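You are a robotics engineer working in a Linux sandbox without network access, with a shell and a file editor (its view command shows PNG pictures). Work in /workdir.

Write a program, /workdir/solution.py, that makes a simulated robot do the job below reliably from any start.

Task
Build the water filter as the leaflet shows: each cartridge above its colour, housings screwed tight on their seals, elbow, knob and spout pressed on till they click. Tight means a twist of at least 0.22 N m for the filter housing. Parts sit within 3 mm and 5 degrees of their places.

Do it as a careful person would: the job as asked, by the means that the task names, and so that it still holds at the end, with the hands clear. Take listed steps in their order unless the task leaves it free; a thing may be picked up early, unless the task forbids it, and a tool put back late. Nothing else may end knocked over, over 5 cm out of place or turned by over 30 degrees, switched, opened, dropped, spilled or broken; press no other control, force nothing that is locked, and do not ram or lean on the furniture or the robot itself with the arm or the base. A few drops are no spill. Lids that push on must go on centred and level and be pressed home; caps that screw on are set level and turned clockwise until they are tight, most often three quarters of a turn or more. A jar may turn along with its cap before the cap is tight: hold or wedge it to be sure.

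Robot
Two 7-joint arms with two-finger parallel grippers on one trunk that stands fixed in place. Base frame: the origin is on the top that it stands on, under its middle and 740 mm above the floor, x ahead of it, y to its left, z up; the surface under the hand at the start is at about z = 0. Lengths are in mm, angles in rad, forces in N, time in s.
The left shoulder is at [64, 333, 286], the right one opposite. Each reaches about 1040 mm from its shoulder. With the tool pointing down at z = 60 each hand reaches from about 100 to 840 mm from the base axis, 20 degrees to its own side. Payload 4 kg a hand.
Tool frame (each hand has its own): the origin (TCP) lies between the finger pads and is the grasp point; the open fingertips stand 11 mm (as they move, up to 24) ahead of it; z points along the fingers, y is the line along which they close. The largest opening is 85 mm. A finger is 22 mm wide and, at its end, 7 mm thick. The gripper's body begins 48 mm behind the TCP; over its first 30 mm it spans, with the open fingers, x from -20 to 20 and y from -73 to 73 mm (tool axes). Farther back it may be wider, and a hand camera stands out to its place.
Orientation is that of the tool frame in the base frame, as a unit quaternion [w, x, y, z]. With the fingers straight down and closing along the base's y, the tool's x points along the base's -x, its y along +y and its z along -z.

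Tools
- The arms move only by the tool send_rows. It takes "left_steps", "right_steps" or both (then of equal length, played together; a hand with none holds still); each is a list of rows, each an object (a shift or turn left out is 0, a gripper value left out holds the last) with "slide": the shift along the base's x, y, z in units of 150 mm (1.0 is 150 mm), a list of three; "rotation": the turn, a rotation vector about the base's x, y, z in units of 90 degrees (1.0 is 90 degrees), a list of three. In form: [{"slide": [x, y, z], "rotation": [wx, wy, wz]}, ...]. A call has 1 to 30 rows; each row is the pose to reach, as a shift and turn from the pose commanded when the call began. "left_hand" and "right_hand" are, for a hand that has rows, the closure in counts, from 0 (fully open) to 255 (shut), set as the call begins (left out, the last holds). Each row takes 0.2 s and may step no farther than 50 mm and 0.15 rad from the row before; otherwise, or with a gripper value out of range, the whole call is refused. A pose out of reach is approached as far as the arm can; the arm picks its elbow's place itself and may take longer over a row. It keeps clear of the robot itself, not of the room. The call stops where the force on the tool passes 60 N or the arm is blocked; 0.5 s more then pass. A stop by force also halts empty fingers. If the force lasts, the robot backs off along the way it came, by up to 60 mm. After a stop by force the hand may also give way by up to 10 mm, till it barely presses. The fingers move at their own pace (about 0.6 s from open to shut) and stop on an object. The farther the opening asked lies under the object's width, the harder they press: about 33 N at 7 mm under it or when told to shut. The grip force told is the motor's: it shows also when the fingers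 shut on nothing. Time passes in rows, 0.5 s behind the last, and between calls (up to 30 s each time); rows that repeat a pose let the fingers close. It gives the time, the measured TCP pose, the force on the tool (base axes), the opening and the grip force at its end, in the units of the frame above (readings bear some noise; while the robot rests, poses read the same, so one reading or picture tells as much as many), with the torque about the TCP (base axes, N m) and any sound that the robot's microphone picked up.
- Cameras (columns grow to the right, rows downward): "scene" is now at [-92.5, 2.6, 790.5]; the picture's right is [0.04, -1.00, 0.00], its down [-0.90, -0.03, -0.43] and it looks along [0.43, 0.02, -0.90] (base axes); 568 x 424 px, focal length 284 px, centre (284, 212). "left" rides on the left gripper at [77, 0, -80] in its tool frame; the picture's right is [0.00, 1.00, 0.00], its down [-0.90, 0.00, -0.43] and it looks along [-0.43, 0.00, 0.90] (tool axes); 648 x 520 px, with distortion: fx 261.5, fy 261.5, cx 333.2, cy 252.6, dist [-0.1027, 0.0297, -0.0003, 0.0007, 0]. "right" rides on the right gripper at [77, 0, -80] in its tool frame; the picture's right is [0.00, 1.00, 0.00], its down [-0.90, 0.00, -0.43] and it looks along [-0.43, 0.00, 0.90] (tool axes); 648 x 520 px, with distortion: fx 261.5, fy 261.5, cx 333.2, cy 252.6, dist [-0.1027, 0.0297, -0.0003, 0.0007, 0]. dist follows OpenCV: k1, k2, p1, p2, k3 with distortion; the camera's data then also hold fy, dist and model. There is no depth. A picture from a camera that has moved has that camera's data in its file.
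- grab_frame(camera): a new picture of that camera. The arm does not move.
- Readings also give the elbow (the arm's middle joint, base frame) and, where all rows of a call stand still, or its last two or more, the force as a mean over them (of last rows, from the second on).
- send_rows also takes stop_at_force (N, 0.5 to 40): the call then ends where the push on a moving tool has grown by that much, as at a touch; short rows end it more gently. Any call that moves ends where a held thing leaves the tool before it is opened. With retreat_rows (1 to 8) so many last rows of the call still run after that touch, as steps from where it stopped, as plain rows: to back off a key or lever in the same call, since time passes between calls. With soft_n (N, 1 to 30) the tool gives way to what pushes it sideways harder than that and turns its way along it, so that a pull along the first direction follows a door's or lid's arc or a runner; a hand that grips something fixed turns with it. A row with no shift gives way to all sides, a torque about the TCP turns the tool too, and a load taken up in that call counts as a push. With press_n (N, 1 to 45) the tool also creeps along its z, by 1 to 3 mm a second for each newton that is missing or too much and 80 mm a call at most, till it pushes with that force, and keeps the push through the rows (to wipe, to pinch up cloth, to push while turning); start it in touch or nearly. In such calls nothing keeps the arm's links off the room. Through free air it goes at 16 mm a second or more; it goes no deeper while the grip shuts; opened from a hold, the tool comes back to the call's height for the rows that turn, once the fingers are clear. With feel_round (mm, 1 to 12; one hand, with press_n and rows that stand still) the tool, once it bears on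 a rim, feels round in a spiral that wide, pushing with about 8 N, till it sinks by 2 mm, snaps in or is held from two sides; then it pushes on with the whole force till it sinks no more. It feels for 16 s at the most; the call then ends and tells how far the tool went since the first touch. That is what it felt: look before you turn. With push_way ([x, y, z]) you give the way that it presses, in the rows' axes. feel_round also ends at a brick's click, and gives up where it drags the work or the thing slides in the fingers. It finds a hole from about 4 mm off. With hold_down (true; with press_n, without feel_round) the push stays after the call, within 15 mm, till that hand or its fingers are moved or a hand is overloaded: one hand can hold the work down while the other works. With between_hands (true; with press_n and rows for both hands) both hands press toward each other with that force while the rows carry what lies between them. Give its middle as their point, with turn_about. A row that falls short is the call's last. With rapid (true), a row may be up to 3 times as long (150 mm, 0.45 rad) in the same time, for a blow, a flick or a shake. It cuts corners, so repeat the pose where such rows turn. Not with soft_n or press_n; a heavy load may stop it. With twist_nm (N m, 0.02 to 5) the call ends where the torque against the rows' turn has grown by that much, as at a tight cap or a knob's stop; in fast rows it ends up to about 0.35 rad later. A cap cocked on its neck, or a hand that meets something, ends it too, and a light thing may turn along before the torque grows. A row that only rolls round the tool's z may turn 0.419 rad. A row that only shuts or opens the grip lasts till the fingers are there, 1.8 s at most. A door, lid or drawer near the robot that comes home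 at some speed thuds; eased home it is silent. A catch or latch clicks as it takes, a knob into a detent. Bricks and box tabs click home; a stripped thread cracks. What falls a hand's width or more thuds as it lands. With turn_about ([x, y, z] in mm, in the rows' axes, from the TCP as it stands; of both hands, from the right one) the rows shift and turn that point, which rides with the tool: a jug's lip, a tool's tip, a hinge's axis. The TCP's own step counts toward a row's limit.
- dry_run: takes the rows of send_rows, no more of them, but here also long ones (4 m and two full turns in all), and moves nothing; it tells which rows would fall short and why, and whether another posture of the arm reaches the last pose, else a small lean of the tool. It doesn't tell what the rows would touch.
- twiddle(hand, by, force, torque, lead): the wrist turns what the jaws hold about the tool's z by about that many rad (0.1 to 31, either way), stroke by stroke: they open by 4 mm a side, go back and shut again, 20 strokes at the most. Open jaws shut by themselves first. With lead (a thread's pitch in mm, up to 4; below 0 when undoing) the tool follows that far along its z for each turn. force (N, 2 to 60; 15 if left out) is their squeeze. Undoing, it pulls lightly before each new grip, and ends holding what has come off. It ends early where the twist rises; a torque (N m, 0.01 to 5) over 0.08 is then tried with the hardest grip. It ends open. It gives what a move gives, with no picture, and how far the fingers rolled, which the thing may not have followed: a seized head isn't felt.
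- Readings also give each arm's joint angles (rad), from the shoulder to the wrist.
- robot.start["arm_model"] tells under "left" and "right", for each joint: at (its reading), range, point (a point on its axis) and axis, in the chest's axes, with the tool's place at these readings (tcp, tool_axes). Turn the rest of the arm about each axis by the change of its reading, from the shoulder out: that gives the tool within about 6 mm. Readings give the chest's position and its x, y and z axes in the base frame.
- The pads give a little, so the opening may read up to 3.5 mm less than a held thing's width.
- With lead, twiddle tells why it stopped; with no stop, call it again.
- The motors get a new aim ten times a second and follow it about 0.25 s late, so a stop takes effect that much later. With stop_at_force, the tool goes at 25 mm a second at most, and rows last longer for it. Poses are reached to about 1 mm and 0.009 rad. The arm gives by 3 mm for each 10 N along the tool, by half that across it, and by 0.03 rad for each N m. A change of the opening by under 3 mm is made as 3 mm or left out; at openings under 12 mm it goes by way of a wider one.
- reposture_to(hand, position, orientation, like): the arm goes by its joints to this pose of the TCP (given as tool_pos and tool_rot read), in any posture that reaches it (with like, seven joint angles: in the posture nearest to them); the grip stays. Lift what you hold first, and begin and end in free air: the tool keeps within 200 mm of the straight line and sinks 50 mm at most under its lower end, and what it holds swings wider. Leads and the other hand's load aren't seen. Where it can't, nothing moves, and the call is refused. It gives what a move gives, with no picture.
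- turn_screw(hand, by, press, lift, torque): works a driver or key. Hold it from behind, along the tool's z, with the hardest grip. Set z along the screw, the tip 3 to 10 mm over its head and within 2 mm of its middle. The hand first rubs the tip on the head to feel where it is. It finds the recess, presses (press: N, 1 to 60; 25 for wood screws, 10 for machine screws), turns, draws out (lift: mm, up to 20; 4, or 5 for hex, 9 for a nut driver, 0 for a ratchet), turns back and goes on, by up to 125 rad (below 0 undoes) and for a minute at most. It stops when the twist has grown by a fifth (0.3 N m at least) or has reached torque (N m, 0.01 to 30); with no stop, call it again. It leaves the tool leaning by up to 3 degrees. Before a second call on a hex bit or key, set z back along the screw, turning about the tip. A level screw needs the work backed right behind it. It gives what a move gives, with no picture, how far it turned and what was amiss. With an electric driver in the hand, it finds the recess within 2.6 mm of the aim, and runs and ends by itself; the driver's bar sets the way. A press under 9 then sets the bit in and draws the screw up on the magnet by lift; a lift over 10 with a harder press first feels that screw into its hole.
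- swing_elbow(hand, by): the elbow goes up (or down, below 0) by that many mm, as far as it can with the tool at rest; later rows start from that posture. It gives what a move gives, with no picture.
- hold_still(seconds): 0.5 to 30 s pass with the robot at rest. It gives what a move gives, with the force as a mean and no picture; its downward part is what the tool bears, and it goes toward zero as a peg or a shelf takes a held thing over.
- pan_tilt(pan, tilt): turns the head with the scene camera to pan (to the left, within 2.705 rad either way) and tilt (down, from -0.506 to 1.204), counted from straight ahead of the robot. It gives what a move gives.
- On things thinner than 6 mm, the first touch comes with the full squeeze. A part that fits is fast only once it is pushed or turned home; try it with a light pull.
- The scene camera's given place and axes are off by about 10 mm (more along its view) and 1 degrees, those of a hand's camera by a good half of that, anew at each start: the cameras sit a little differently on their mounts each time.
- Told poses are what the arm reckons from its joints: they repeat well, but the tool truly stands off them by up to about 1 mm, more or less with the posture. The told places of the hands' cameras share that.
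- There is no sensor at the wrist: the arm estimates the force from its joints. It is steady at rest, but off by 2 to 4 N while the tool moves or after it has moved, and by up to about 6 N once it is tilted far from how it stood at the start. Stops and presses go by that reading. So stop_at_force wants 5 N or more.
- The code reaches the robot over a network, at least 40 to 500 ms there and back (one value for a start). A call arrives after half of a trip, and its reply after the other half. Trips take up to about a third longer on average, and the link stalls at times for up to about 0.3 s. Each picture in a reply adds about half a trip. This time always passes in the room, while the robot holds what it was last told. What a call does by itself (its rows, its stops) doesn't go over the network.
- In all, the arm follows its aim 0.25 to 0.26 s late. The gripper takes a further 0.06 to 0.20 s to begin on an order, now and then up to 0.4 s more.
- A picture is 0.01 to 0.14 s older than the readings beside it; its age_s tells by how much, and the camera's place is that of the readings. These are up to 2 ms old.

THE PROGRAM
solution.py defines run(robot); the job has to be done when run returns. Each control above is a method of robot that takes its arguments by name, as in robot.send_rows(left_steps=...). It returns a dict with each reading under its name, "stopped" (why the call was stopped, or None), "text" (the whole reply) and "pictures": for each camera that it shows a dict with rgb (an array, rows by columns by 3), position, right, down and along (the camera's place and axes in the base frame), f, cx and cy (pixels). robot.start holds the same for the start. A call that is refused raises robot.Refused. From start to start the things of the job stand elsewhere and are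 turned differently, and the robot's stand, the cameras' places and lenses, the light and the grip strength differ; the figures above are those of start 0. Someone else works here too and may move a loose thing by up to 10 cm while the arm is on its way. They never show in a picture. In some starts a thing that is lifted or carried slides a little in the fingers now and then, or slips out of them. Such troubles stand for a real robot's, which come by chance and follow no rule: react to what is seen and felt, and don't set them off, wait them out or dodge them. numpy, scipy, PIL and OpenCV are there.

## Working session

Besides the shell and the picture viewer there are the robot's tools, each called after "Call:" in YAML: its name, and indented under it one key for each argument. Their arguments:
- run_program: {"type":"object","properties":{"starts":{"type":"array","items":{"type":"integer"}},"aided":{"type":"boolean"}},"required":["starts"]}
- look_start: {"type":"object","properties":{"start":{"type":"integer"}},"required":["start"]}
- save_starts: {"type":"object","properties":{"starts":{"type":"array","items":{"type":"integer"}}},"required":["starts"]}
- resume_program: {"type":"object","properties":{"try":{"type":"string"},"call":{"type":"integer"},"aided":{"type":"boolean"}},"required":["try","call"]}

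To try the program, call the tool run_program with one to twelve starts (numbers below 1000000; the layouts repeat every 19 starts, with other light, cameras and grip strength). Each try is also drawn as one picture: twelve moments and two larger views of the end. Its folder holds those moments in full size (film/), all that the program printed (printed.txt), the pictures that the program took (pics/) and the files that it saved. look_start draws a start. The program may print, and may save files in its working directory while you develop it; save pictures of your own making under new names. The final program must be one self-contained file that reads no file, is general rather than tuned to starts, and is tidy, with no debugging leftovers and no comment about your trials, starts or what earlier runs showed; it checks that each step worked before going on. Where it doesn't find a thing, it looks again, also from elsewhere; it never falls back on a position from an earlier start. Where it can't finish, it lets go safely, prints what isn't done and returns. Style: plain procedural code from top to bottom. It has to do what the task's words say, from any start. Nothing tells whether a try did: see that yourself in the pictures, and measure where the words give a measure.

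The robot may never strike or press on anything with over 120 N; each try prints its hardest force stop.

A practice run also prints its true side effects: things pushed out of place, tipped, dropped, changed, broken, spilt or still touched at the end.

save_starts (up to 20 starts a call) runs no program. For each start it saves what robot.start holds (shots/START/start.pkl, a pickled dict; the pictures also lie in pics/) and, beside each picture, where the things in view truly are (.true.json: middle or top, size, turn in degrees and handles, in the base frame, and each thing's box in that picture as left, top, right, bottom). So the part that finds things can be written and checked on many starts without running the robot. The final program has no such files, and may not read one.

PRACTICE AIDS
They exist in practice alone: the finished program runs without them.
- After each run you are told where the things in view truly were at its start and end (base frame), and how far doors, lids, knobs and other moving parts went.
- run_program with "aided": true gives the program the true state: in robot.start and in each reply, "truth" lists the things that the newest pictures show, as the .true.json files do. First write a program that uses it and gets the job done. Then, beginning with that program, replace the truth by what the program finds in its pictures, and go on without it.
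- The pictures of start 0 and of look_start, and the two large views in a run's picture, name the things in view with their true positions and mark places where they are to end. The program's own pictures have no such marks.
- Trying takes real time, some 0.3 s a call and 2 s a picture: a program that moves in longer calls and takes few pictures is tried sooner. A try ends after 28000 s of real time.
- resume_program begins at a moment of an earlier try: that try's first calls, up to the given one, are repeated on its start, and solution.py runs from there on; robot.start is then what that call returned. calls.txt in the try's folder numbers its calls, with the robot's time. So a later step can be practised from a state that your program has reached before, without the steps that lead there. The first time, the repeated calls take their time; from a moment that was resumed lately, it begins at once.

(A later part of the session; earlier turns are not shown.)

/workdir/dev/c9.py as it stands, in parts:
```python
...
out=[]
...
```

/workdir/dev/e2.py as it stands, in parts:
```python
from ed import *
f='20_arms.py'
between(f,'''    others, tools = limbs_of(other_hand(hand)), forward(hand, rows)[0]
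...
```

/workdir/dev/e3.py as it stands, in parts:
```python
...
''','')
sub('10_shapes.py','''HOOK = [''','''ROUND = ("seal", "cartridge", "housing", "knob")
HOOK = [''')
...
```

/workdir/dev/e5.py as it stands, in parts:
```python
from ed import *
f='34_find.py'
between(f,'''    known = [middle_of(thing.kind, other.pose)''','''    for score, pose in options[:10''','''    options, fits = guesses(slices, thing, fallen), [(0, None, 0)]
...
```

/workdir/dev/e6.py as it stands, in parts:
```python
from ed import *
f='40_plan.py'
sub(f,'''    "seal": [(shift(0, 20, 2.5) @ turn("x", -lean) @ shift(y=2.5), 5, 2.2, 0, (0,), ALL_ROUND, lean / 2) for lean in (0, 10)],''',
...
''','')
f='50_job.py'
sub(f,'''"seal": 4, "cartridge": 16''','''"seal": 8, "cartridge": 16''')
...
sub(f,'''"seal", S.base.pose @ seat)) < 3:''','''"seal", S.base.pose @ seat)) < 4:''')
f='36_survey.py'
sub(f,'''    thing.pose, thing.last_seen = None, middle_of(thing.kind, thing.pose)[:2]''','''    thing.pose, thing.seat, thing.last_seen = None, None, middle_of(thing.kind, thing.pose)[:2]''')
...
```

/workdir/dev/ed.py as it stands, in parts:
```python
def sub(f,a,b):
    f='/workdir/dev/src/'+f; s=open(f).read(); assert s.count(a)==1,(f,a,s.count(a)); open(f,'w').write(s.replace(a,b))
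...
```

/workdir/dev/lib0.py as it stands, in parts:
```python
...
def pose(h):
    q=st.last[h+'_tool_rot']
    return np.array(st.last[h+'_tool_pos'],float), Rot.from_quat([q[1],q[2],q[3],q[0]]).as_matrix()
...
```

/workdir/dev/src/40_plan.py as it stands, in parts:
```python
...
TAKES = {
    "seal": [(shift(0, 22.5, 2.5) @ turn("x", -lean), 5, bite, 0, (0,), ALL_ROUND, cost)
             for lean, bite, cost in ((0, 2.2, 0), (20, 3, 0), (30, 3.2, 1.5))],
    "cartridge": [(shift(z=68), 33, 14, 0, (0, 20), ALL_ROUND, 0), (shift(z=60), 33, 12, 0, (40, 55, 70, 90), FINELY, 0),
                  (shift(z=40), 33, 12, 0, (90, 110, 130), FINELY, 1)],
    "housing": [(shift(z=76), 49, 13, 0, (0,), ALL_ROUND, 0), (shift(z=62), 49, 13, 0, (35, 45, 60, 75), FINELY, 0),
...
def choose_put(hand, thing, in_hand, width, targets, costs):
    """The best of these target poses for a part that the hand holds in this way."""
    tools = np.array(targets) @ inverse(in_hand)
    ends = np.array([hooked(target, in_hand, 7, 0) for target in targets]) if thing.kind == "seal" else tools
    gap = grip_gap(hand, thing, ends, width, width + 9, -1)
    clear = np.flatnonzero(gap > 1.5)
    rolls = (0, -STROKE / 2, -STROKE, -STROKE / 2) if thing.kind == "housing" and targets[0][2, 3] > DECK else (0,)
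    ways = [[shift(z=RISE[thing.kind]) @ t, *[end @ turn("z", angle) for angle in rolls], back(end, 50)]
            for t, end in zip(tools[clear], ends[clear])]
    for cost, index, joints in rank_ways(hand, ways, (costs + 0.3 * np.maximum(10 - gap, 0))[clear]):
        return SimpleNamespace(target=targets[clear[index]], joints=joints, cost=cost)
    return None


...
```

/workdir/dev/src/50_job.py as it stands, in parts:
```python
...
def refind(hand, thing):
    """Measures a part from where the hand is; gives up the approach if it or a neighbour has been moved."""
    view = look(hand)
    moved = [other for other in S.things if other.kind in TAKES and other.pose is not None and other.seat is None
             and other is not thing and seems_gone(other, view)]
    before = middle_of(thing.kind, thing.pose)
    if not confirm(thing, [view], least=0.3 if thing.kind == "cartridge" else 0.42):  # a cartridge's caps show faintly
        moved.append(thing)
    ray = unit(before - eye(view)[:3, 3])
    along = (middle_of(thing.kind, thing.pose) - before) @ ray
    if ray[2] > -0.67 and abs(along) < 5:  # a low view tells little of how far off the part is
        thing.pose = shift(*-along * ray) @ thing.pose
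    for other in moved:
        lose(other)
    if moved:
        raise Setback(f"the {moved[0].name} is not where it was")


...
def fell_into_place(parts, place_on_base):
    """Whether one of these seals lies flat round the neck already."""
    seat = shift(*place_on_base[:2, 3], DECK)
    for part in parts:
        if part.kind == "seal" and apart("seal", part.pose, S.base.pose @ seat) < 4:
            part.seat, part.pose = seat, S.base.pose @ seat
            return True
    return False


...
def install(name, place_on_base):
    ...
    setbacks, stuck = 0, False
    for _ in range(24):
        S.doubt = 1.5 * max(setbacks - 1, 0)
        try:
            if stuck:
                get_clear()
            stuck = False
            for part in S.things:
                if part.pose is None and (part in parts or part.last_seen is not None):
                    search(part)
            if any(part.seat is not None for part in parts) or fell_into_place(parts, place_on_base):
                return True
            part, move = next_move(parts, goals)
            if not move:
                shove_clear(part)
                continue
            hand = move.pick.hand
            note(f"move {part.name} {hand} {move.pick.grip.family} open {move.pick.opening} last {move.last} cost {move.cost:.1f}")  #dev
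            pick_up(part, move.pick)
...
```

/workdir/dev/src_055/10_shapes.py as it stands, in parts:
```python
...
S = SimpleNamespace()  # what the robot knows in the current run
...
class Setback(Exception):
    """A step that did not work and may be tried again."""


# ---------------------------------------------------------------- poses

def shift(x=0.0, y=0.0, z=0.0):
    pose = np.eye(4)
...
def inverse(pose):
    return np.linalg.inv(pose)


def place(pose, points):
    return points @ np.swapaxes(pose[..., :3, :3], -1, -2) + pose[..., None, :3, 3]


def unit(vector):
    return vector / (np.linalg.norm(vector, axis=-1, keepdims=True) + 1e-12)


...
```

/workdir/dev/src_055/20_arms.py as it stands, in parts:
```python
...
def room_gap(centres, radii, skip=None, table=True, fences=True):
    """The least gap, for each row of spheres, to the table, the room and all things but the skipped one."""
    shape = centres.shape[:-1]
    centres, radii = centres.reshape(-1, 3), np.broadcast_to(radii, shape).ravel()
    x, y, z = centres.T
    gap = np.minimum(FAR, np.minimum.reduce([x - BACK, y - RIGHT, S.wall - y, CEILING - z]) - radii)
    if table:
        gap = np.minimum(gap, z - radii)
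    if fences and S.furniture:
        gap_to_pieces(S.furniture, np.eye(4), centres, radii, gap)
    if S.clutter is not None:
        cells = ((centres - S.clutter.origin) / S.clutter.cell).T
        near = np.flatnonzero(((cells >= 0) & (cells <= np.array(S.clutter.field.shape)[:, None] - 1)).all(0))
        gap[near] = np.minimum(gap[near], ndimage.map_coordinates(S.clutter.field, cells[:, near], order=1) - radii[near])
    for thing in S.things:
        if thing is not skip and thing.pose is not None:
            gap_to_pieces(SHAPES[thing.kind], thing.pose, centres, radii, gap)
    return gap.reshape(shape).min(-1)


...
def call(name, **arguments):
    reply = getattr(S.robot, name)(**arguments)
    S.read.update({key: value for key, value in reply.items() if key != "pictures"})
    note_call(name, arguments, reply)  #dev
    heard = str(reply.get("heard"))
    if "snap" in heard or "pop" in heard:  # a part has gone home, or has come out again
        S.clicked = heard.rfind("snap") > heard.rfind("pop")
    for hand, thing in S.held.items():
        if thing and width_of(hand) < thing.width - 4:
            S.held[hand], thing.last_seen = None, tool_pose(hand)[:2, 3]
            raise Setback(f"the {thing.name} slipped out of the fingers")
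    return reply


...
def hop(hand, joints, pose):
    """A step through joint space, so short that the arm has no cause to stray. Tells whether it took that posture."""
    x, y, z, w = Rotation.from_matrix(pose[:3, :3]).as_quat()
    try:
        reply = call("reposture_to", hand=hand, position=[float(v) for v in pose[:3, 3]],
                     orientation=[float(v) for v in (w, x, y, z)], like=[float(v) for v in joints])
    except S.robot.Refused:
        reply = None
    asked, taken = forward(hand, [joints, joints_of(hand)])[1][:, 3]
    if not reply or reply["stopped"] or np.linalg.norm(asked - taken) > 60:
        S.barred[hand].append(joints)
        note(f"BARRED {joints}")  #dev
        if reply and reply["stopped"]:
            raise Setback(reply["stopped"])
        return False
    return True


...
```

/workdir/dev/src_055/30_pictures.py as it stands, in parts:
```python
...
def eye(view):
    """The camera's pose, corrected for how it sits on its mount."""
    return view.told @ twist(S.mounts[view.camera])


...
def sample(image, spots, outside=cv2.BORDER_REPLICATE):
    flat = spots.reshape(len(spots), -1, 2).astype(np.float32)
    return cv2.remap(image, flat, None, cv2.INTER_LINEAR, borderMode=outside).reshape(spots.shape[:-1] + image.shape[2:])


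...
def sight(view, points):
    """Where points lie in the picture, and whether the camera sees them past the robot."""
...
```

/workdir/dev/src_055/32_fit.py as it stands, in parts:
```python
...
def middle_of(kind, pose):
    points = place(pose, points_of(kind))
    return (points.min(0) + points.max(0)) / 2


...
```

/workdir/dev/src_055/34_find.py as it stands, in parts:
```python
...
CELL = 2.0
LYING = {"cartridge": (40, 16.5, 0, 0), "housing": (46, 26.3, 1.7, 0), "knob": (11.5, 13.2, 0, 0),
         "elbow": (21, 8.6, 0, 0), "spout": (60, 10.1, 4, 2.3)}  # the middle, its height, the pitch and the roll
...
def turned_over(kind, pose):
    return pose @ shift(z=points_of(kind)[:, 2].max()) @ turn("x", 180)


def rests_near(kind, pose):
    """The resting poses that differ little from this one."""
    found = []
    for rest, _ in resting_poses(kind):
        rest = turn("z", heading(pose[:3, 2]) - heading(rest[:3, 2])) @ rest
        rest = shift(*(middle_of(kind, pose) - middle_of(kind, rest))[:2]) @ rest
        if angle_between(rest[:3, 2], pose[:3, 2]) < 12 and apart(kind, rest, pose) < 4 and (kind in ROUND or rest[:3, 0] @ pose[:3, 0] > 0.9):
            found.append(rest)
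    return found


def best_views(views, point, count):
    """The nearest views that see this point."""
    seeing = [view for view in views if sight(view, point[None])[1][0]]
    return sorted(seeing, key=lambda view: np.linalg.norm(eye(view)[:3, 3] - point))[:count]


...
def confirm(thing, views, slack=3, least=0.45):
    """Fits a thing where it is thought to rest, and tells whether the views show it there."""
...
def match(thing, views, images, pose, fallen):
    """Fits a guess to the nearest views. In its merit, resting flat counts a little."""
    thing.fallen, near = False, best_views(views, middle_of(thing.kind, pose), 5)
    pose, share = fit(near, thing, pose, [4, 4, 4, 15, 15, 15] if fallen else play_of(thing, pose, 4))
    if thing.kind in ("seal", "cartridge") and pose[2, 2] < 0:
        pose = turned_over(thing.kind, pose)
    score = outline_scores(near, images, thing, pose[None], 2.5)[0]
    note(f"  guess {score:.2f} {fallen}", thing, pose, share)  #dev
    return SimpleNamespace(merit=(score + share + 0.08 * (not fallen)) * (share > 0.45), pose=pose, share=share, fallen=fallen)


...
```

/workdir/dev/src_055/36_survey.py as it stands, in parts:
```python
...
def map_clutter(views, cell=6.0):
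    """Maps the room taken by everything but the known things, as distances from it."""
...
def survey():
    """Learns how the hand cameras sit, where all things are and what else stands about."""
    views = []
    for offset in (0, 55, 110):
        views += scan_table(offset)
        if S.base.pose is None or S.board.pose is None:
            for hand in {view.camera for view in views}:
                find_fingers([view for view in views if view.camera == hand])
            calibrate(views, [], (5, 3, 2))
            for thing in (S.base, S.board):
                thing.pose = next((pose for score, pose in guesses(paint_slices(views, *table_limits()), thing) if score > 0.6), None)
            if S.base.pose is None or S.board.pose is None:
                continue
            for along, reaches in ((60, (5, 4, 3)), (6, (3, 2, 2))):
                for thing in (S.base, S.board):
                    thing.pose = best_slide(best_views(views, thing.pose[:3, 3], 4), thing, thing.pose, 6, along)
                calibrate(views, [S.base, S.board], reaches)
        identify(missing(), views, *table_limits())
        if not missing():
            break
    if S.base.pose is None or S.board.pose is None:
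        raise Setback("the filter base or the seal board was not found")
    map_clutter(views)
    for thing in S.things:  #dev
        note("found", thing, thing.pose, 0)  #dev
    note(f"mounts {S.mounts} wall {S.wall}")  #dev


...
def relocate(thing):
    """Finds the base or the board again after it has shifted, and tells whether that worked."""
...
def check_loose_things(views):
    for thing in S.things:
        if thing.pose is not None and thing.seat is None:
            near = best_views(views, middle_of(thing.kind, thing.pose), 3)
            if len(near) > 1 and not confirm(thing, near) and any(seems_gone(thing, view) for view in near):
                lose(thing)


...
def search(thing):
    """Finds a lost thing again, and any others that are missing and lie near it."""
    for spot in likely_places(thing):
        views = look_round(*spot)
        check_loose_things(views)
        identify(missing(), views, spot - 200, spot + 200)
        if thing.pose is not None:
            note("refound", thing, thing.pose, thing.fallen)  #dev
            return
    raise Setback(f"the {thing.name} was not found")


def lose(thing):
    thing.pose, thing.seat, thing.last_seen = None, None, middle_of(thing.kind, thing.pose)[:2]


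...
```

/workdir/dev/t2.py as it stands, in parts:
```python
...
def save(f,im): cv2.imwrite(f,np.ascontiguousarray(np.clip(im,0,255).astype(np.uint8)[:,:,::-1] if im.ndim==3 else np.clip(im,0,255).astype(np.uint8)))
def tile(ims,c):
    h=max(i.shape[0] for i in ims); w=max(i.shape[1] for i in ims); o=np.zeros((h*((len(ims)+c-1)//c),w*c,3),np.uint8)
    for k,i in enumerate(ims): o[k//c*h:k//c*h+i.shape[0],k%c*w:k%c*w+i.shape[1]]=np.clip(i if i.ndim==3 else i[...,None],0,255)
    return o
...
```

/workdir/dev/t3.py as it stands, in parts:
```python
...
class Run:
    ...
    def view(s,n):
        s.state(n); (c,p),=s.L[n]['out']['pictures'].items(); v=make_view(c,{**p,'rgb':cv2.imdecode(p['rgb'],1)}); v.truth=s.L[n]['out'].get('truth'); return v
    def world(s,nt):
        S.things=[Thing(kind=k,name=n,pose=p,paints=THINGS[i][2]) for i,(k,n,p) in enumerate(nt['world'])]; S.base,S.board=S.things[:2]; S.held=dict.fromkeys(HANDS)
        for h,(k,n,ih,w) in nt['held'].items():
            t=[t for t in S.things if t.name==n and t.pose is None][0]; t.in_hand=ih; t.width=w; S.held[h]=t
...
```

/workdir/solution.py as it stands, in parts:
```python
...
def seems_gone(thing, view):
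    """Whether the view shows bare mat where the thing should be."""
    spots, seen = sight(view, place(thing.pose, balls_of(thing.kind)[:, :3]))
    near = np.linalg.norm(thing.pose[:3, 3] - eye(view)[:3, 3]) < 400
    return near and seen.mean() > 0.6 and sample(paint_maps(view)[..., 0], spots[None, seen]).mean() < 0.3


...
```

```bash
cd /workdir/dev; cut -c1-170 ../runs/058_start104/dbg.txt | grep -v send_rows; cat > k2.py <<'E'
exec(open('/workdir/dev/t3.py').read())
r=Run('058_start104')
ims=[]
for nt in [n for n in r.notes if n['text'] in('LOOKED','SIDE')]:
    pics=[p for p in r.pics if p<=nt['n']][-4:] if nt['text']=='LOOKED' else [nt['pic']]
    for p in pics:
        v=r.view(p); s=sight(v,middle_of('knob',nt['pose'])[None])[0][0].astype(int)
        ims.append(cv2.resize(v.rgb[max(s[1]-30,0):s[1]+30,max(s[0]-30,0):s[0]+30],(240,240),interpolation=cv2.INTER_CUBIC))
save('/tmp/a.png',tile(ims,4))
E
python k2.py
```

```text
   0 p000 1286.2 move (1, 45, 180, 0)
   7 p007 1298.7 confirm knob 0.89 at 427.7,-153.7,11.5 tilt 0.0 yaw 2.9 | err -0.3,0.3,-0.5 true tilt 0 yaw 20.0
   9 p009 1300.6 confirm knob 0.79 at 428.0,-153.7,11.5 tilt 0.0 yaw 1.8 | err -0.0,0.3,-0.5 true tilt 0 yaw 20.0
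  12 p012 1303.7 confirm knob 0.55 at 427.2,-152.4,12.0 tilt 0.2 yaw 1.9 | err -0.8,1.6,0.0 true tilt 0 yaw 20.0
  12 p012 1303.7 looks knob 0.00 at 427.2,-152.5,9.3 tilt 0.3 yaw 1.9 | err -0.8,1.5,-2.7 true tilt 0 yaw 20.0
  14 p014 1306.1 held 1 prior knob 1.00 at 427.9,-152.8,62.5 tilt 0.3 yaw 1.9 | err -0.1,1.2,0.5 true tilt 0 yaw 20.0
  23 p023 1320.2 held 1 prior knob 0.84 at 250.1,-173.7,48.5 tilt 90.2 yaw -89.7 | err -0.9,0.3,-0.5 true tilt 90 yaw -90.0
  26 p026 1322.7 held 1 prior knob 0.87 at 249.8,-174.0,20.4 tilt 89.8 yaw -89.9 | err -1.2,-0.0,-0.6 true tilt 90 yaw -90.0
  32 p032 1328.7 confirm knob 0.68 at 246.9,-176.2,13.2 tilt 90.0 yaw -96.3 | err -3.1,0.8,-0.8 true tilt 90 yaw -90.0
  59 p059 1366.5 confirm knob 0.92 at 250.1,-177.5,14.0 tilt 90.0 yaw -90.4 | err 0.1,-0.5,-0.0 true tilt 90 yaw -90.0
  59 p059 1366.5 LOOKED knob 0.00 at 250.1,-177.5,14.0 tilt 90.0 yaw -90.4 | err 0.1,-0.5,-0.0 true tilt 90 yaw -90.0
  78 p078 1395.6 SIDE knob 0.00 at 250.1,-177.5,14.0 tilt 90.0 yaw -90.4 | err 0.1,-0.5,-0.0 true tilt 90 yaw -90.0
  86 p086 1407.4 SIDE knob 0.00 at 250.1,-177.5,14.0 tilt 90.0 yaw -90.4 | err 0.1,-0.5,-0.0 true tilt 90 yaw -90.0
  92 p092 1415.8 SIDE knob 0.00 at 250.1,-177.5,14.0 tilt 90.0 yaw -90.4 | err 0.1,-0.5,-0.0 true tilt 90 yaw -90.0
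 104 p104 1431.2 SIDE knob 0.00 at 250.1,-177.5,14.0 tilt 90.0 yaw -90.4 | err 0.1,-0.5,-0.0 true tilt 90 yaw -90.0
 104 p104 1431.2 move (3, 135, 180, 0)
 114 p114 1445.9 confirm knob 0.92 at 248.9,-176.3,14.0 tilt 90.0 yaw -90.2 | err -1.1,0.7,-0.0 true tilt 90 yaw -90.0
 116 p116 1447.8 confirm knob 0.86 at 248.6,-176.1,14.0 tilt 90.0 yaw -89.9 | err -1.4,0.9,-0.0 true tilt 90 yaw -90.0
 119 p119 1451.8 confirm knob 0.90 at 248.9,-176.8,13.9 tilt 90.1 yaw -90.0 | err -1.1,0.2,-0.1 true tilt 90 yaw -90.0
 119 p119 1451.8 looks knob 0.00 at 249.0,-176.8,13.3 tilt 90.0 yaw -90.0 | err -1.0,0.2,-0.7 true tilt 90 yaw -90.0
 121 p121 1454.1 held 1 prior knob 1.00 at 249.3,-176.4,64.2 tilt 90.1 yaw -89.8 | err -0.7,-0.4,0.2 true tilt 90 yaw -90.0
 131 p131 1470.9 held 1 prior knob 1.00 at 370.5,-189.3,46.7 tilt 179.8 yaw 105.1 | err -1.5,0.7,0.7 true tilt 180 yaw 73.0
 134 p134 1473.4 held 1 prior knob 1.00 at 370.7,-188.6,19.5 tilt 179.6 yaw 104.8 | err -1.3,0.4,0.5 true tilt 180 yaw 73.0
 140 p140 1480.2 confirm knob 0.94 at 369.6,-189.3,11.5 tilt 180.0 yaw 99.0 | err -2.4,0.7,-0.5 true tilt 180 yaw 73.0
 175 p175 1528.9 confirm knob 0.98 at 371.5,-190.4,11.4 tilt 180.0 yaw 99.5 | err -0.5,-0.4,-0.6 true tilt 180 yaw 73.0
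 175 p175 1528.9 LOOKED knob 0.00 at 371.5,-190.4,11.4 tilt 180.0 yaw 99.5 | err -0.5,-0.4,-0.6 true tilt 180 yaw 73.0
 191 p191 1554.5 SIDE knob 0.00 at 371.5,-190.4,11.4 tilt 180.0 yaw 99.5 | err -0.5,-0.4,-0.6 true tilt 180 yaw 73.0
 202 p202 1571.1 SIDE knob 0.00 at 371.5,-190.4,11.4 tilt 180.0 yaw 99.5 | err -0.5,-0.4,-0.6 true tilt 180 yaw 73.0
 210 p210 1581.2 SIDE knob 0.00 at 371.5,-190.4,11.4 tilt 180.0 yaw 99.5 | err -0.5,-0.4,-0.6 true tilt 180 yaw 73.0
 227 p227 1607.3 SIDE knob 0.00 at 371.5,-190.4,11.4 tilt 180.0 yaw 99.5 | err -0.5,-0.4,-0.6 true tilt 180 yaw 73.0
```

View /tmp/a.png

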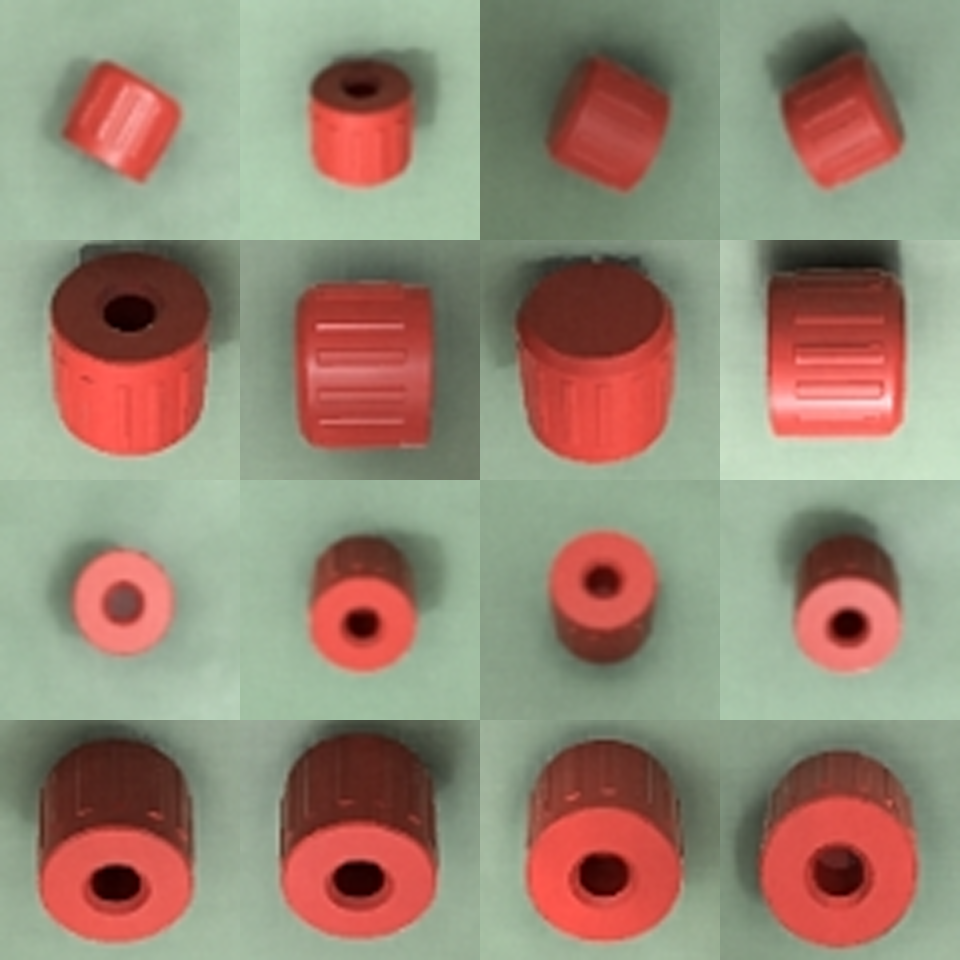

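```bash
cd /workdir/dev; cat > /tmp/e.py <<'E'
from ed import *
sub('34_find.py','"knob": (11.5, 13.2, 0, 0),','"knob": (11.5, 13.8, 0, 0),')
sub('34_find.py','''def rests_near(kind, pose):''','''def wrong_way_round(thing, pose, views):
    """Whether the views show a knob's dark hole at the end that is taken for its top, or none at the other end."""
    ring, votes = np.array([(np.cos(a), np.sin(a), 0) for a in np.arange(8) * np.pi / 4]), 0
    for view, (end, sign) in product(views, ((pose, 1), (turned_over(thing.kind, pose), -1))):
        spots, seen = sight(view, place(end, np.array([1.5 * ring, 9 * ring])))
        facing = end[:3, 2] @ unit(end[:3, 3] - eye(view)[:3, 3])
        if facing > 0.3 and seen.all():
            middle, edge = np.log(np.median(sample(view.rgb, spots)[..., 0], 1) + 6)
            votes += sign * facing * np.clip(edge - middle - 0.22, -0.2, 0.2)
            if getattr(S, "dev_v", None) is not None: S.dev_v.append((sign, round(facing, 2), round(edge - middle, 2)))  #dev
    return thing.kind == "knob" and votes < 0


def rests_near(kind, pose):''')
sub('34_find.py','''    if thing.kind in ("seal", "cartridge") and pose[2, 2] < 0:
''','''    if thing.kind in ("seal", "cartridge") and pose[2, 2] < 0 or wrong_way_round(thing, pose, near):
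''')
sub('50_job.py','''    if not confirm(thing, [view], least=0.3 if thing.kind == "cartridge" else 0.42):  # a cartridge's caps show faintly
        moved.append(thing)
''','''    least = 0.3 if thing.kind == "cartridge" else 0.42  # a cartridge's caps show faintly
    if not confirm(thing, [view], least=least) or wrong_way_round(thing, thing.pose, [view]):
        moved.append(thing)
''')
E
PYTHONPATH=. python /tmp/e.py; ./mk.sh; cat > k3.py <<'E'
exec(open('/workdir/dev/t3.py').read())
import sys
for d in sorted(glob.glob('/workdir/runs/05[258]_start*')):
    r=Run(d.split('/')[-1]); out=[]
    for nt in r.notes:
        if nt['name']=='knob' and nt['text'] in('confirm','SIDE','LOOKED','found') and nt['pose'] is not None:
            r.world(nt); k=S.things[8]; S.dev_v=[]
            V=[r.view(nt['pic'])] if nt['text'] in('confirm','SIDE') else best_views([r.view(p) for p in [p for p in r.pics if p<=nt['n']][-12 if nt['text']=='found' else -4:]],nt['pose'][:3,3],5)
            w=wrong_way_round(k,nt['pose'],V); out.append(('WRONG' if w else '')+nt['text'][0]+':'+','.join('%+d/%.2f'%(s,x) for s,f,x in S.dev_v))
    print(d[-12:],' '.join(out))
E
python k3.py
```

```text
/052_start10 f:-1/-0.01,-1/-0.02,-1/-0.03,-1/-0.01 c:-1/0.00 c:-1/-0.00 c:-1/0.00 c:-1/-0.10
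/052_start12 f:-1/0.02,-1/-0.02,-1/-0.00,-1/0.00,-1/-0.02 c:-1/-0.07 c: c:-1/0.00 c:-1/-0.01 c:-1/-0.12
/052_start13 f:-1/-0.01,-1/-0.01,-1/0.01,-1/-0.02,-1/-0.01 c:-1/-0.02 c:-1/-0.02 c:-1/-0.11
/052_start16 f:-1/0.01,-1/-0.02,-1/-0.03,-1/-0.07,-1/-0.06 c:-1/-0.03 c:-1/-0.04 c:-1/-0.01 c:-1/-0.05 c:-1/-0.11
/052_start17 f:-1/0.00,-1/0.00,-1/0.00,-1/0.00,-1/-0.02 c:-1/-0.01 c:-1/-0.07 c:-1/-0.04
/052_start18 f:-1/0.00,-1/-0.00,-1/0.00,-1/0.01,-1/-0.05 c:-1/0.00 c:-1/0.08 c:-1/-0.02
/052_start38 f:-1/-0.00,-1/-0.02,-1/0.00,-1/-0.05 c: c:-1/-0.01 c:-1/0.03 c:-1/-0.04
s/052_start6 f:-1/0.00,-1/0.00,-1/0.00,-1/0.00,-1/-0.04 c:-1/-0.07 c:-1/-0.07 c:-1/-0.06 c:-1/0.02 c:-1/0.06 c:-1/-0.04
/052_start61 f:-1/0.00,-1/0.00,-1/-0.02,-1/-0.04,-1/-0.04 c:-1/0.01 c:-1/0.04 c:-1/-0.21
/052_start75 f:-1/-0.00,-1/0.00,-1/-0.04 c:-1/0.01 c:-1/0.06 c:-1/-0.02
s/052_start8 f:-1/-0.00,-1/0.00,-1/0.00,-1/-0.00,-1/-0.04 c:-1/-0.02 c:-1/-0.03 c:-1/-0.04
s/052_start9 f:-1/-0.00,-1/-0.00,-1/-0.01 c:-1/0.06 c:-1/0.10 c:-1/-0.07
055_start100 f:-1/-0.00,-1/-0.03,-1/-0.02,-1/-0.02,-1/-0.00 c:-1/-0.00 c:-1/-0.01 c:-1/-0.20
055_start101 f:-1/0.01,-1/0.00,-1/0.01,-1/0.00,-1/-0.04 c:-1/0.03 c:-1/-0.06 c:-1/-0.02
055_start102 f:-1/0.00,-1/0.01,-1/-0.02,-1/0.01,-1/0.00 c:-1/-0.06 c:-1/-0.05 c:-1/-0.15
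055_start103 f:-1/0.01,-1/0.00,-1/0.01,-1/0.00,-1/-0.04 c:-1/0.02 c:-1/0.00 c:-1/-0.04
055_start104 f:-1/0.01,-1/0.00,-1/-0.05 c:-1/-0.02 c:-1/-0.02 c:-1/0.05
055_start105 f:-1/-0.01,-1/-0.02,-1/-0.01,-1/-0.00,-1/-0.02 c:-1/0.02 c:-1/-0.04 c:-1/-0.18
055_start106 f:-1/-0.02,-1/-0.01,-1/0.00,-1/-0.01,-1/0.00 c:-1/-0.02 c:-1/-0.00 c:-1/0.01
055_start107 f:-1/-0.01,-1/-0.00,-1/-0.02,-1/0.01,-1/-0.01 c: c:-1/-0.00 c:-1/-0.02 c:-1/-0.07
055_start108 f:-1/0.00,-1/0.01,-1/-0.02,-1/-0.01,-1/-0.01 c:-1/0.02 c:-1/-0.05 c:-1/-0.18
055_start109 f:-1/-0.00,-1/0.00,-1/0.00,-1/-0.03,-1/0.00 c:-1/0.06 WRONGc:-1/0.23 c:-1/0.01
055_start110 f:-1/0.01,-1/0.00,-1/0.01,-1/0.01,-1/-0.03 c:-1/0.00 c:-1/-0.03 c:-1/-0.04 c:-1/0.11
055_start111 f:-1/0.00,-1/0.00,-1/-0.03,-1/-0.02,-1/-0.04 c:-1/0.04 c:-1/-0.02 c:-1/0.00
058_start104 c:-1/-0.00 c:-1/-0.01 c:-1/-0.07 c:-1/-0.01 c: L:+1/0.53 S:+1/1.08 S: S:-1/-0.03 S: c: c: c: c: c:+1/1.58 L:+1/0.99,+1/1.58,+1/1.39,+1/0.70 S:+1/1.44 S:+1/1.46 S:+1/1.20 S:+1/1.16
```

```bash
cd /workdir/dev; cat > /tmp/e.py <<'E'
from ed import *
sub('34_find.py','''    ring, votes = np.array([(np.cos(a), np.sin(a), 0) for a in np.arange(8) * np.pi / 4]), 0
''','''    if thing.kind != "knob":
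        return False
    ring, votes = np.array([(np.cos(a), np.sin(a), 0) for a in np.arange(8) * np.pi / 4]), 0
''')
sub('34_find.py','''np.log(np.median(sample(view.rgb, spots)[..., 0], 1) + 6)''','''np.log(np.percentile(sample(view.rgb, spots)[..., 0], 25, axis=1) + 6)''')
sub('34_find.py','''edge - middle - 0.22, -0.2, 0.2)''','''edge - middle - 0.33, -0.3, 0.3)''')
sub('34_find.py','''    return thing.kind == "knob" and votes < 0''','''    return votes < 0''')
E
PYTHONPATH=. python /tmp/e.py; ./mk.sh; python k3.py > /tmp/k3.txt; grep -c WRONG /tmp/k3.txt; grep -o -- '-1/0\.[1-9][0-9]' /tmp/k3.txt | sort | tail -3; tail -1 /tmp/k3.txt; cat inj.py | head -60
```

```text
0
058_start104 c:-1/-0.01 c:-1/-0.02 c:-1/-0.16 c:-1/-0.06 c: L:+1/0.62 S:+1/1.05 S: S:-1/-0.07 S: c: c: c: c: c:+1/1.62 L:+1/1.04,+1/1.62,+1/1.48,+1/0.70 S:+1/1.57 S:+1/1.57 S:+1/1.21 S:+1/1.24cat: inj.py: No such file or directory
```

```bash
cd /workdir; for k in "seal board" "filter base"; do grep -h "confirm $k" runs/05[025]_start*/dbg.txt | awk '{print $7}' | sort -n | head -12 | tr '\n' ' '; echo; done; grep -h relocate runs/05*_start*/dbg.txt | cut -c1-150 | head; grep -h SETBACK runs/04[5-9]_start*/dbg.txt runs/05*_start*/dbg.txt | sed 's/.*SETBACK//' | sort | uniq -c | sort -rn
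```

```text
0.19 0.25 0.32 0.32 0.38 0.38 0.39 0.47 0.47 0.47 0.48 0.49 
0.00 0.00 0.00 0.00 0.00 0.00 0.00 0.00 0.00 0.00 0.00 0.00 
 775 p775 1558.9 relocate filter base 0.82 at 364.6,60.5,25.0 tilt 0.0 yaw -0.4 | err -0.4,0.5,0.0 true tilt 0 yaw -90.0
1286 p1286 2665.8 relocate filter base 0.76 at 363.9,60.9,25.0 tilt 0.0 yaw 0.2 | err -0.1,0.9,0.0 true tilt 0 yaw -90.0
 822 p822 1510.6 relocate filter base 0.83 at 365.4,60.3,25.0 tilt 0.0 yaw -0.0 | err 0.4,0.3,0.0 true tilt 0 yaw -90.0
 844 p844 1777.1 relocate filter base 0.77 at 363.3,109.6,25.1 tilt 0.0 yaw -0.1 | err 0.3,-0.4,0.1 true tilt 0 yaw -90.0
 792 p792 1642.9 relocate filter base 0.80 at 365.2,59.9,25.0 tilt 0.0 yaw -0.3 | err 0.2,-0.1,-0.0 true tilt 0 yaw -90.0
 832 p832 1495.2 relocate filter base 0.77 at 318.3,114.1,25.0 tilt 0.0 yaw -1.0 | err 0.3,0.1,-0.0 true tilt 0 yaw -91.0
1084 p1084 1947.8 relocate filter base 0.76 at 365.4,360.3,25.1 tilt 0.0 yaw 0.0 | err 0.4,0.3,0.1 true tilt 0 yaw -90.0
 871 p871 1766.9 relocate filter base 0.76 at 365.4,259.5,25.0 tilt 0.0 yaw 0.2 | err 1.4,-0.5,0.0 true tilt 0 yaw -90.0
1017 p1017 1896.0 relocate filter base 0.83 at 314.2,10.2,25.0 tilt 0.0 yaw 0.1 | err -0.8,0.2,0.0 true tilt 0 yaw -90.0
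1008 p1008 2020.2 relocate filter base 0.82 at 364.5,11.1,25.0 tilt 0.0 yaw -0.1 | err 0.5,0.1,0.0 true tilt 0 yaw -90.0
     42  the seal cannot be put down as it is held
     15  the housing does not go down into its place
     14  the housing is not where it was
     11  no clear way for the left arm
     10  no grip found for the elbow
      9  the seal does not lie flat round its neck
      9  no grip found for the seal
      8  the seal slipped out of the fingers
      8  the elbow cannot be put down as it is held
      8  no grip found for the knob
      6  the white cartridge was not found
      6  the orange cartridge is not where it was
      5  the white cartridge is not where it was
      5  the right arm does not take the posture asked
      4  the spout was not found
      4  the spout is not where it was
      4  the housing was not found
      4  the housing slipped out of the fingers
      4  the elbow slipped out of the fingers
      3  the elbow is not where it was
      3  the black cartridge slipped out of the fingers
      2  the white cartridge slipped out of the fingers
      2  the spout slipped out of the fingers
      2  the knob is not seen in its place
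      2  the housing does not come tight
      2  the elbow does not go down into its place
      2  no clear way for the right arm
      1  the spout does not go down into its place
      1  the seal was not gripped as meant
      1  the seal is not where it was
      1  the seal does not go down into its place
      1  the knob is not where it was
      1  the hand met something on its way to the seal
      1  the black cartridge does not go down into its place
      1  stopped (left hand): the force on the tool passed its limit at 75 N (the readings are from after the stop); the commanded pose is now the measured one
      1  no grip found for the spout
```

```bash
cd /workdir/dev; cat > /tmp/e.py <<'E'
from ed import *
sub('36_survey.py','''            if len(near) > 1 and not confirm(thing, near) and any(seems_gone(thing, view) for view in near):
                lose(thing)
''','''            if len(near) < 2 or confirm(thing, near):
                continue
            if thing.kind not in TAKES:
                relocate(thing)
            elif any(seems_gone(thing, view) for view in near):
                lose(thing)
''')
sub('36_survey.py','''    map_clutter(views)
    for thing in S.things:  #dev''','''    for thing in S.things:
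        if thing.pose is None and not search(thing):
            print(f"The {thing.name} has not been found yet")
    map_clutter(views)
    for thing in S.things:  #dev''')
sub('36_survey.py','''    """Finds a lost thing again, and any others that are missing and lie near it."""''','''    """Finds a lost thing again, and any others that are missing and lie near it. Tells whether that worked."""''')
sub('36_survey.py','''            return
    raise Setback(f"the {thing.name} was not found")
''','''            return True
    return False
''')
sub('50_job.py','''                if part.pose is None and (part in parts or part.last_seen is not None):
                    search(part)
''','''                if part.pose is None and (part in parts or part.last_seen is not None) and not search(part):
                    raise Setback(f"the {part.name} was not found")
''')
sub('40_plan.py','''    tools = np.array(targets) @ inverse(in_hand)
''','''    if not targets:
        return None
    tools = np.array(targets) @ inverse(in_hand)
''')
sub('20_arms.py','''    reply = getattr(S.robot, name)(**arguments)
''','''    """Uses a control and takes note of its readings, of clicks, and of a part that has left the fingers."""
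    try:
        reply = getattr(S.robot, name)(**arguments)
    except S.robot.Refused as why:
        raise Refusal(f"{name} was refused: {why}") from why
''')
sub('20_arms.py','''    except S.robot.Refused:
        reply = None''','''    except Refusal:
        reply = None''')
sub('10_shapes.py','''    """A step that did not work and may be tried again."""
''','''    """A step that did not work and may be tried again."""


class Refusal(Setback):
    """A call that the robot did not carry out."""
''')
E
PYTHONPATH=. python /tmp/e.py; ./mk.sh final; cd ..; awk 'length>120 {print FILENAME":"FNR": "length}' solution.py | wc -l; awk 'length>120 && !/#dev/ {print FILENAME":"FNR": "$0}' dev/src/*.py | sed 's/dev.src.//'; python - <<'E'
import ast,re
s=open('/workdir/solution.py').read(); t=ast.parse(s)
names=[n.name for n in t.body if isinstance(n,(ast.FunctionDef,ast.ClassDef))]+[x.id for n in t.body if isinstance(n,ast.Assign) for g in n.targets for x in ast.walk(g) if isinstance(x,ast.Name)]
print([n for n in names if len(re.findall(r'\b'+n+r'\b',s))<2])
import collections; print([n for n,c in collections.Counter(names).items() if c>1])
E
python -m pyflakes solution.py 2>&1 | head
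```

```text
58
10_shapes.py:109:     return SimpleNamespace(points=place(pose, corners), pose=pose @ shift(*middle), half=np.subtract(high, low) / 2, link=False)
20_arms.py:177:         gap[near] = np.minimum(gap[near], ndimage.map_coordinates(S.clutter.field, cells[:, near], order=1) - radii[near])
20_arms.py:230:     """Of several ways, each a list of tool poses to pass in straight lines, those that the arm can take, the best first.
20_arms.py:278:     options[hand + "_steps"] = [{"slide": [float(v) / 150 for v in slide], "rotation": [float(v) * 2 / np.pi for v in spin]}
20_arms.py:375:         rows = np.vstack([np.linspace(a, b, int(np.linalg.norm(b - a) / 0.36) + 2)[1:] for a, b in zip(route, route[1:])])
30_pictures.py:22:     balls.append([(0, 0, 35, 52), (0, 0, 70, 50), (52, 0, 98, 30)] + [(15 - z / 4, 0, z, 34) for z in range(100, 700, 35)])
30_pictures.py:41:     return Record(camera=camera, told=told, colour=colour, rgb=picture["rgb"], robot=robot_balls(), shade=None, held=held,
30_pictures.py:44:                            centre=np.array([picture["cx"], picture["cy"]]), dist=np.array(picture.get("dist", np.zeros(5))))
30_pictures.py:69:     return cv2.remap(image, flat, None, cv2.INTER_LINEAR, borderMode=outside).reshape(spots.shape[:-1] + image.shape[2:])
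30_pictures.py:94:     reach = cv2.remap(shade(view), (spots / COARSE).reshape(len(spots), -1, 2).astype(np.float32), None, cv2.INTER_NEAREST)
32_fit.py:44:             test = (np.linalg.norm(points + rays * np.maximum(nearest, 0)[:, None] - middle, axis=1) < size + 1) & ~hidden
32_fit.py:63:     profile = sum(sample(image, (spots + k * along)[:, None] + steps[:, None] * normals[:, None]) for k in (-1, 0, 1)) / 3
32_fit.py:150:     """The pose slid over the table, by up to so much across and along its y, to where its outline meets the most edges."""
32_fit.py:155:         spots, image = pixels(view, place(inverse(eye(view)), edges.points[::2] + slides[:, None])), view.rgb.astype(np.float32)
32_fit.py:181:     score = ((sample(light, spots + 3 * normals) - sample(light, spots - 3 * normals)) * (spots[..., 1] < len(light) - 3)).sum(1)
32_fit.py:188:     spread = np.r_[np.tile([8, 8, 8, 1.5, 1.5, 1.5], len(cameras)), np.tile([50, 50, 0.001, 0.001, 0.001, 30], len(things))]
32_fit.py:207:         steps = robust_step(np.vstack(slopes), np.concatenate(offsets), np.concatenate(weights), now, spread, 0.4 + reach / 2)
34_find.py:35:     return np.dstack([solid, ramp(blue - red, 0.1, 0.22), deep, warm * pink, warm * (1 - pink), grey * ramp(light, -0.45, -0.2),
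34_find.py:80:     wide = cv2.morphologyEx(cv2.medianBlur(dull.astype(np.uint8), 7), cv2.MORPH_OPEN, np.ones((71, 71), np.uint8))  # leaflets, walls
34_find.py:94:     """For each paint of a thing, some points (x, y, level) inside what has that paint, the deepest first, and round it."""
34_find.py:180:         edge = np.maximum(1 - outer[:, probe, paint], 0.3 * ramp(np.linalg.norm((inner - outer)[..., -4:-1], axis=-1), 5, 25))
34_find.py:188:     """Poses that put some bit of a thing where the views agree on its paint, not far above the table or other things."""
34_find.py:216:         scores = np.concatenate([outline_scores(views, images, thing, poses[k:k + 3000], blur) for k in range(0, len(poses), 3000)])
34_find.py:221:             keep = order[np.sort(np.unique(sorts[order], axis=0, return_index=True)[1])[:count]]  # the best of each sort
34_find.py:227:             poses, scores = np.vstack([poses[keep], young]), np.r_[scores[keep], outline_scores(views, images, thing, young, blur)]
34_find.py:256:         if angle_between(rest[:3, 2], pose[:3, 2]) < 12 and apart(kind, rest, pose) < 4 and (kind in ROUND or rest[:3, 0] @ pose[:3, 0] > 0.9):
34_find.py:305:     return SimpleNamespace(merit=(score + share + 0.08 * (not fallen)) * (share > 0.45), pose=pose, share=share, fallen=fallen)
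34_find.py:311:     found = [match(thing, views, images, pose, False) for score, pose in options[:6] if score > max(0.3, options[0][0] - 0.2)]
36_survey.py:39:     for z, top, weight in zip(levels[1:], *lay_over(views, *EVERYWHERE, cell, levels[1:3], known)):  # chrome shows only its top
36_survey.py:47:     sheets = np.all([ndimage.shift(sheet, (-round(z * slope / cell), 0), order=0, cval=1) for sheet, z in zip(sheets, levels)], 0)
36_survey.py:77:     costs = [0.1 * lean + (0 if facing is None else 2 - 2 * np.cos(np.radians(angle - facing)) + 2 * abs(np.sin(np.radians(angle))))
36_survey.py:141:                 thing.pose = next((pose for score, pose in guesses(paint_slices(views, *table_limits()), thing) if score > 0.6), None)
36_survey.py:173:     starts = [thing.pose] + [pose for score, pose in guesses(paint_slices(views, *table_limits()), thing) if score > 0.5]
36_survey.py:227:     points = np.array([place(S.base.pose, np.c_[np.full(up.size, -44.3), y + across.ravel(), up.ravel()]) for y in NECKS])
36_survey.py:231:             seen &= ~covered(view, points.reshape(-1, 3), np.zeros(seen.size), "base", S.base.pose, S.base).reshape(seen.shape)
36_survey.py:236:             if seen.mean(1).min() > 0.7 and warmth[orange] > warmth[white] + 0.15 and light[white] > light[black] + 0.25:
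40_plan.py:12:     "cartridge": [(shift(z=68), 33, 14, 0, (0, 20), ALL_ROUND, 0), (shift(z=60), 33, 12, 0, (40, 55, 70, 90), FINELY, 0),
40_plan.py:44:             tool = pinch @ turn("y", 180 - tilt) @ shift(aside * np.cos(np.radians(tilt)), 0, bite - tip_reach(width)) @ turn("z", flip)
40_plan.py:55:     """Like grips_of, for a part that is hemmed in at this pose: pinches of any piece of it, anywhere and at any slant."""
40_plan.py:70:         gaps = np.min([(depth_field(piece, np.eye(4), centres) - np.tile(balls[:, 3], 2)).min(1) for piece in SHAPES[kind]], 0)
40_plan.py:97:                  and abs(pose[2] @ grip.tool[:, 1]) < (lean if abs(pose[2, 2]) < 0.995 or thing.kind == "seal" else 0.2)]
40_plan.py:112:         for cost, index, joints in rank_ways(hand, [[back(t, 50), t, shift(z=50) @ t] for t in tools[clear]], costs[clear]):
40_plan.py:115:                 hand=hand, grip=grips[k], hold=back(grips[k].tool, shy[k]), opening=openings[k], joints=joints, cost=cost))
40_plan.py:205:     spares = [[turned @ as_it_is for turned in turned_round(shift(z=z) @ spot, 45)] for z in (0, 9) for spot in free_spots(thing)]
40_plan.py:206:     groups = (upright, 0 if thing.kind in ROUND else 8), (flat, 4), (spares[:len(spares) // 2], 20), (spares[len(spares) // 2:], 26)
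40_plan.py:223:     ways = np.array(list(product((0, -10, 10, -17, 17, -25, 25), (0, -15, 15, -30, 30), range(0, 360, 90), (0, -4, 4, -8, 8))))
40_plan.py:225:     tools[:, :3, :3], tools[:, 1, 3] = Rotation.from_euler("XYZ", ways[:, :3] + (0, 180, 0), degrees=True).as_matrix(), ways[:, 3]
40_plan.py:230:         gaps = np.min([(depth_field(piece, thing.pose, centres) - fingers[:, 3]).min(1) for piece in SHAPES[thing.kind]], 0)
50_job.py:4: ENTRY = {"seal": 8, "cartridge": 16, "housing": 6, "knob": 12, "elbow": 14, "spout": 14}  # a part meets its place this high
50_job.py:34:         if glide(hand, tool, 6, stop_at_force=25)["stopped"] and np.linalg.norm(tool_pose(hand)[:3, 3] - tool[:3, 3]) > 3:
50_job.py:37:     if thing.kind == "seal" and abs(pick.hold[2, 1]) < 0.1:  # the fingertips go down till they just touch what the seal lies on
50_job.py:92:             fits += [fit_held(hand, view, thing.looks, (x, z, 0)) for x, z in product(slides, slides) if 0 < np.hypot(x, z) < reach + 4]
50_job.py:222:     """How a seal is seen round its neck, flat on the deck or hung askew on the rim, and the share of its outline that fits."""
50_job.py:236:     tools = [shift(*seal.pose[:3, 3] + 45 * UP) @ turn("z", angle + 90 + flip) @ turn("y", 180 - tilt) @ shift(z=-tip_reach(38))
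50_job.py:248:     """Hooks the seal's far side over the neck, draws it snug, levels it and lets it drop. If it hangs askew, pats it down."""
50_job.py:333:     """Presses a part home with the grip, and lets go; if the fingers slide first, presses with their tips on its shoulder."""
50_job.py:368:     """Presses a part on till it clicks. If it then points the wrong way, turns it about its stem and presses it home again."""
50_job.py:510:     S.arms = {hand: learn_arm(robot.start["arm_model"][hand], np.array(robot.start["chest position"])) for hand in HANDS}
[]
['SHAPES']
python3.13: No module named pyflakes
```

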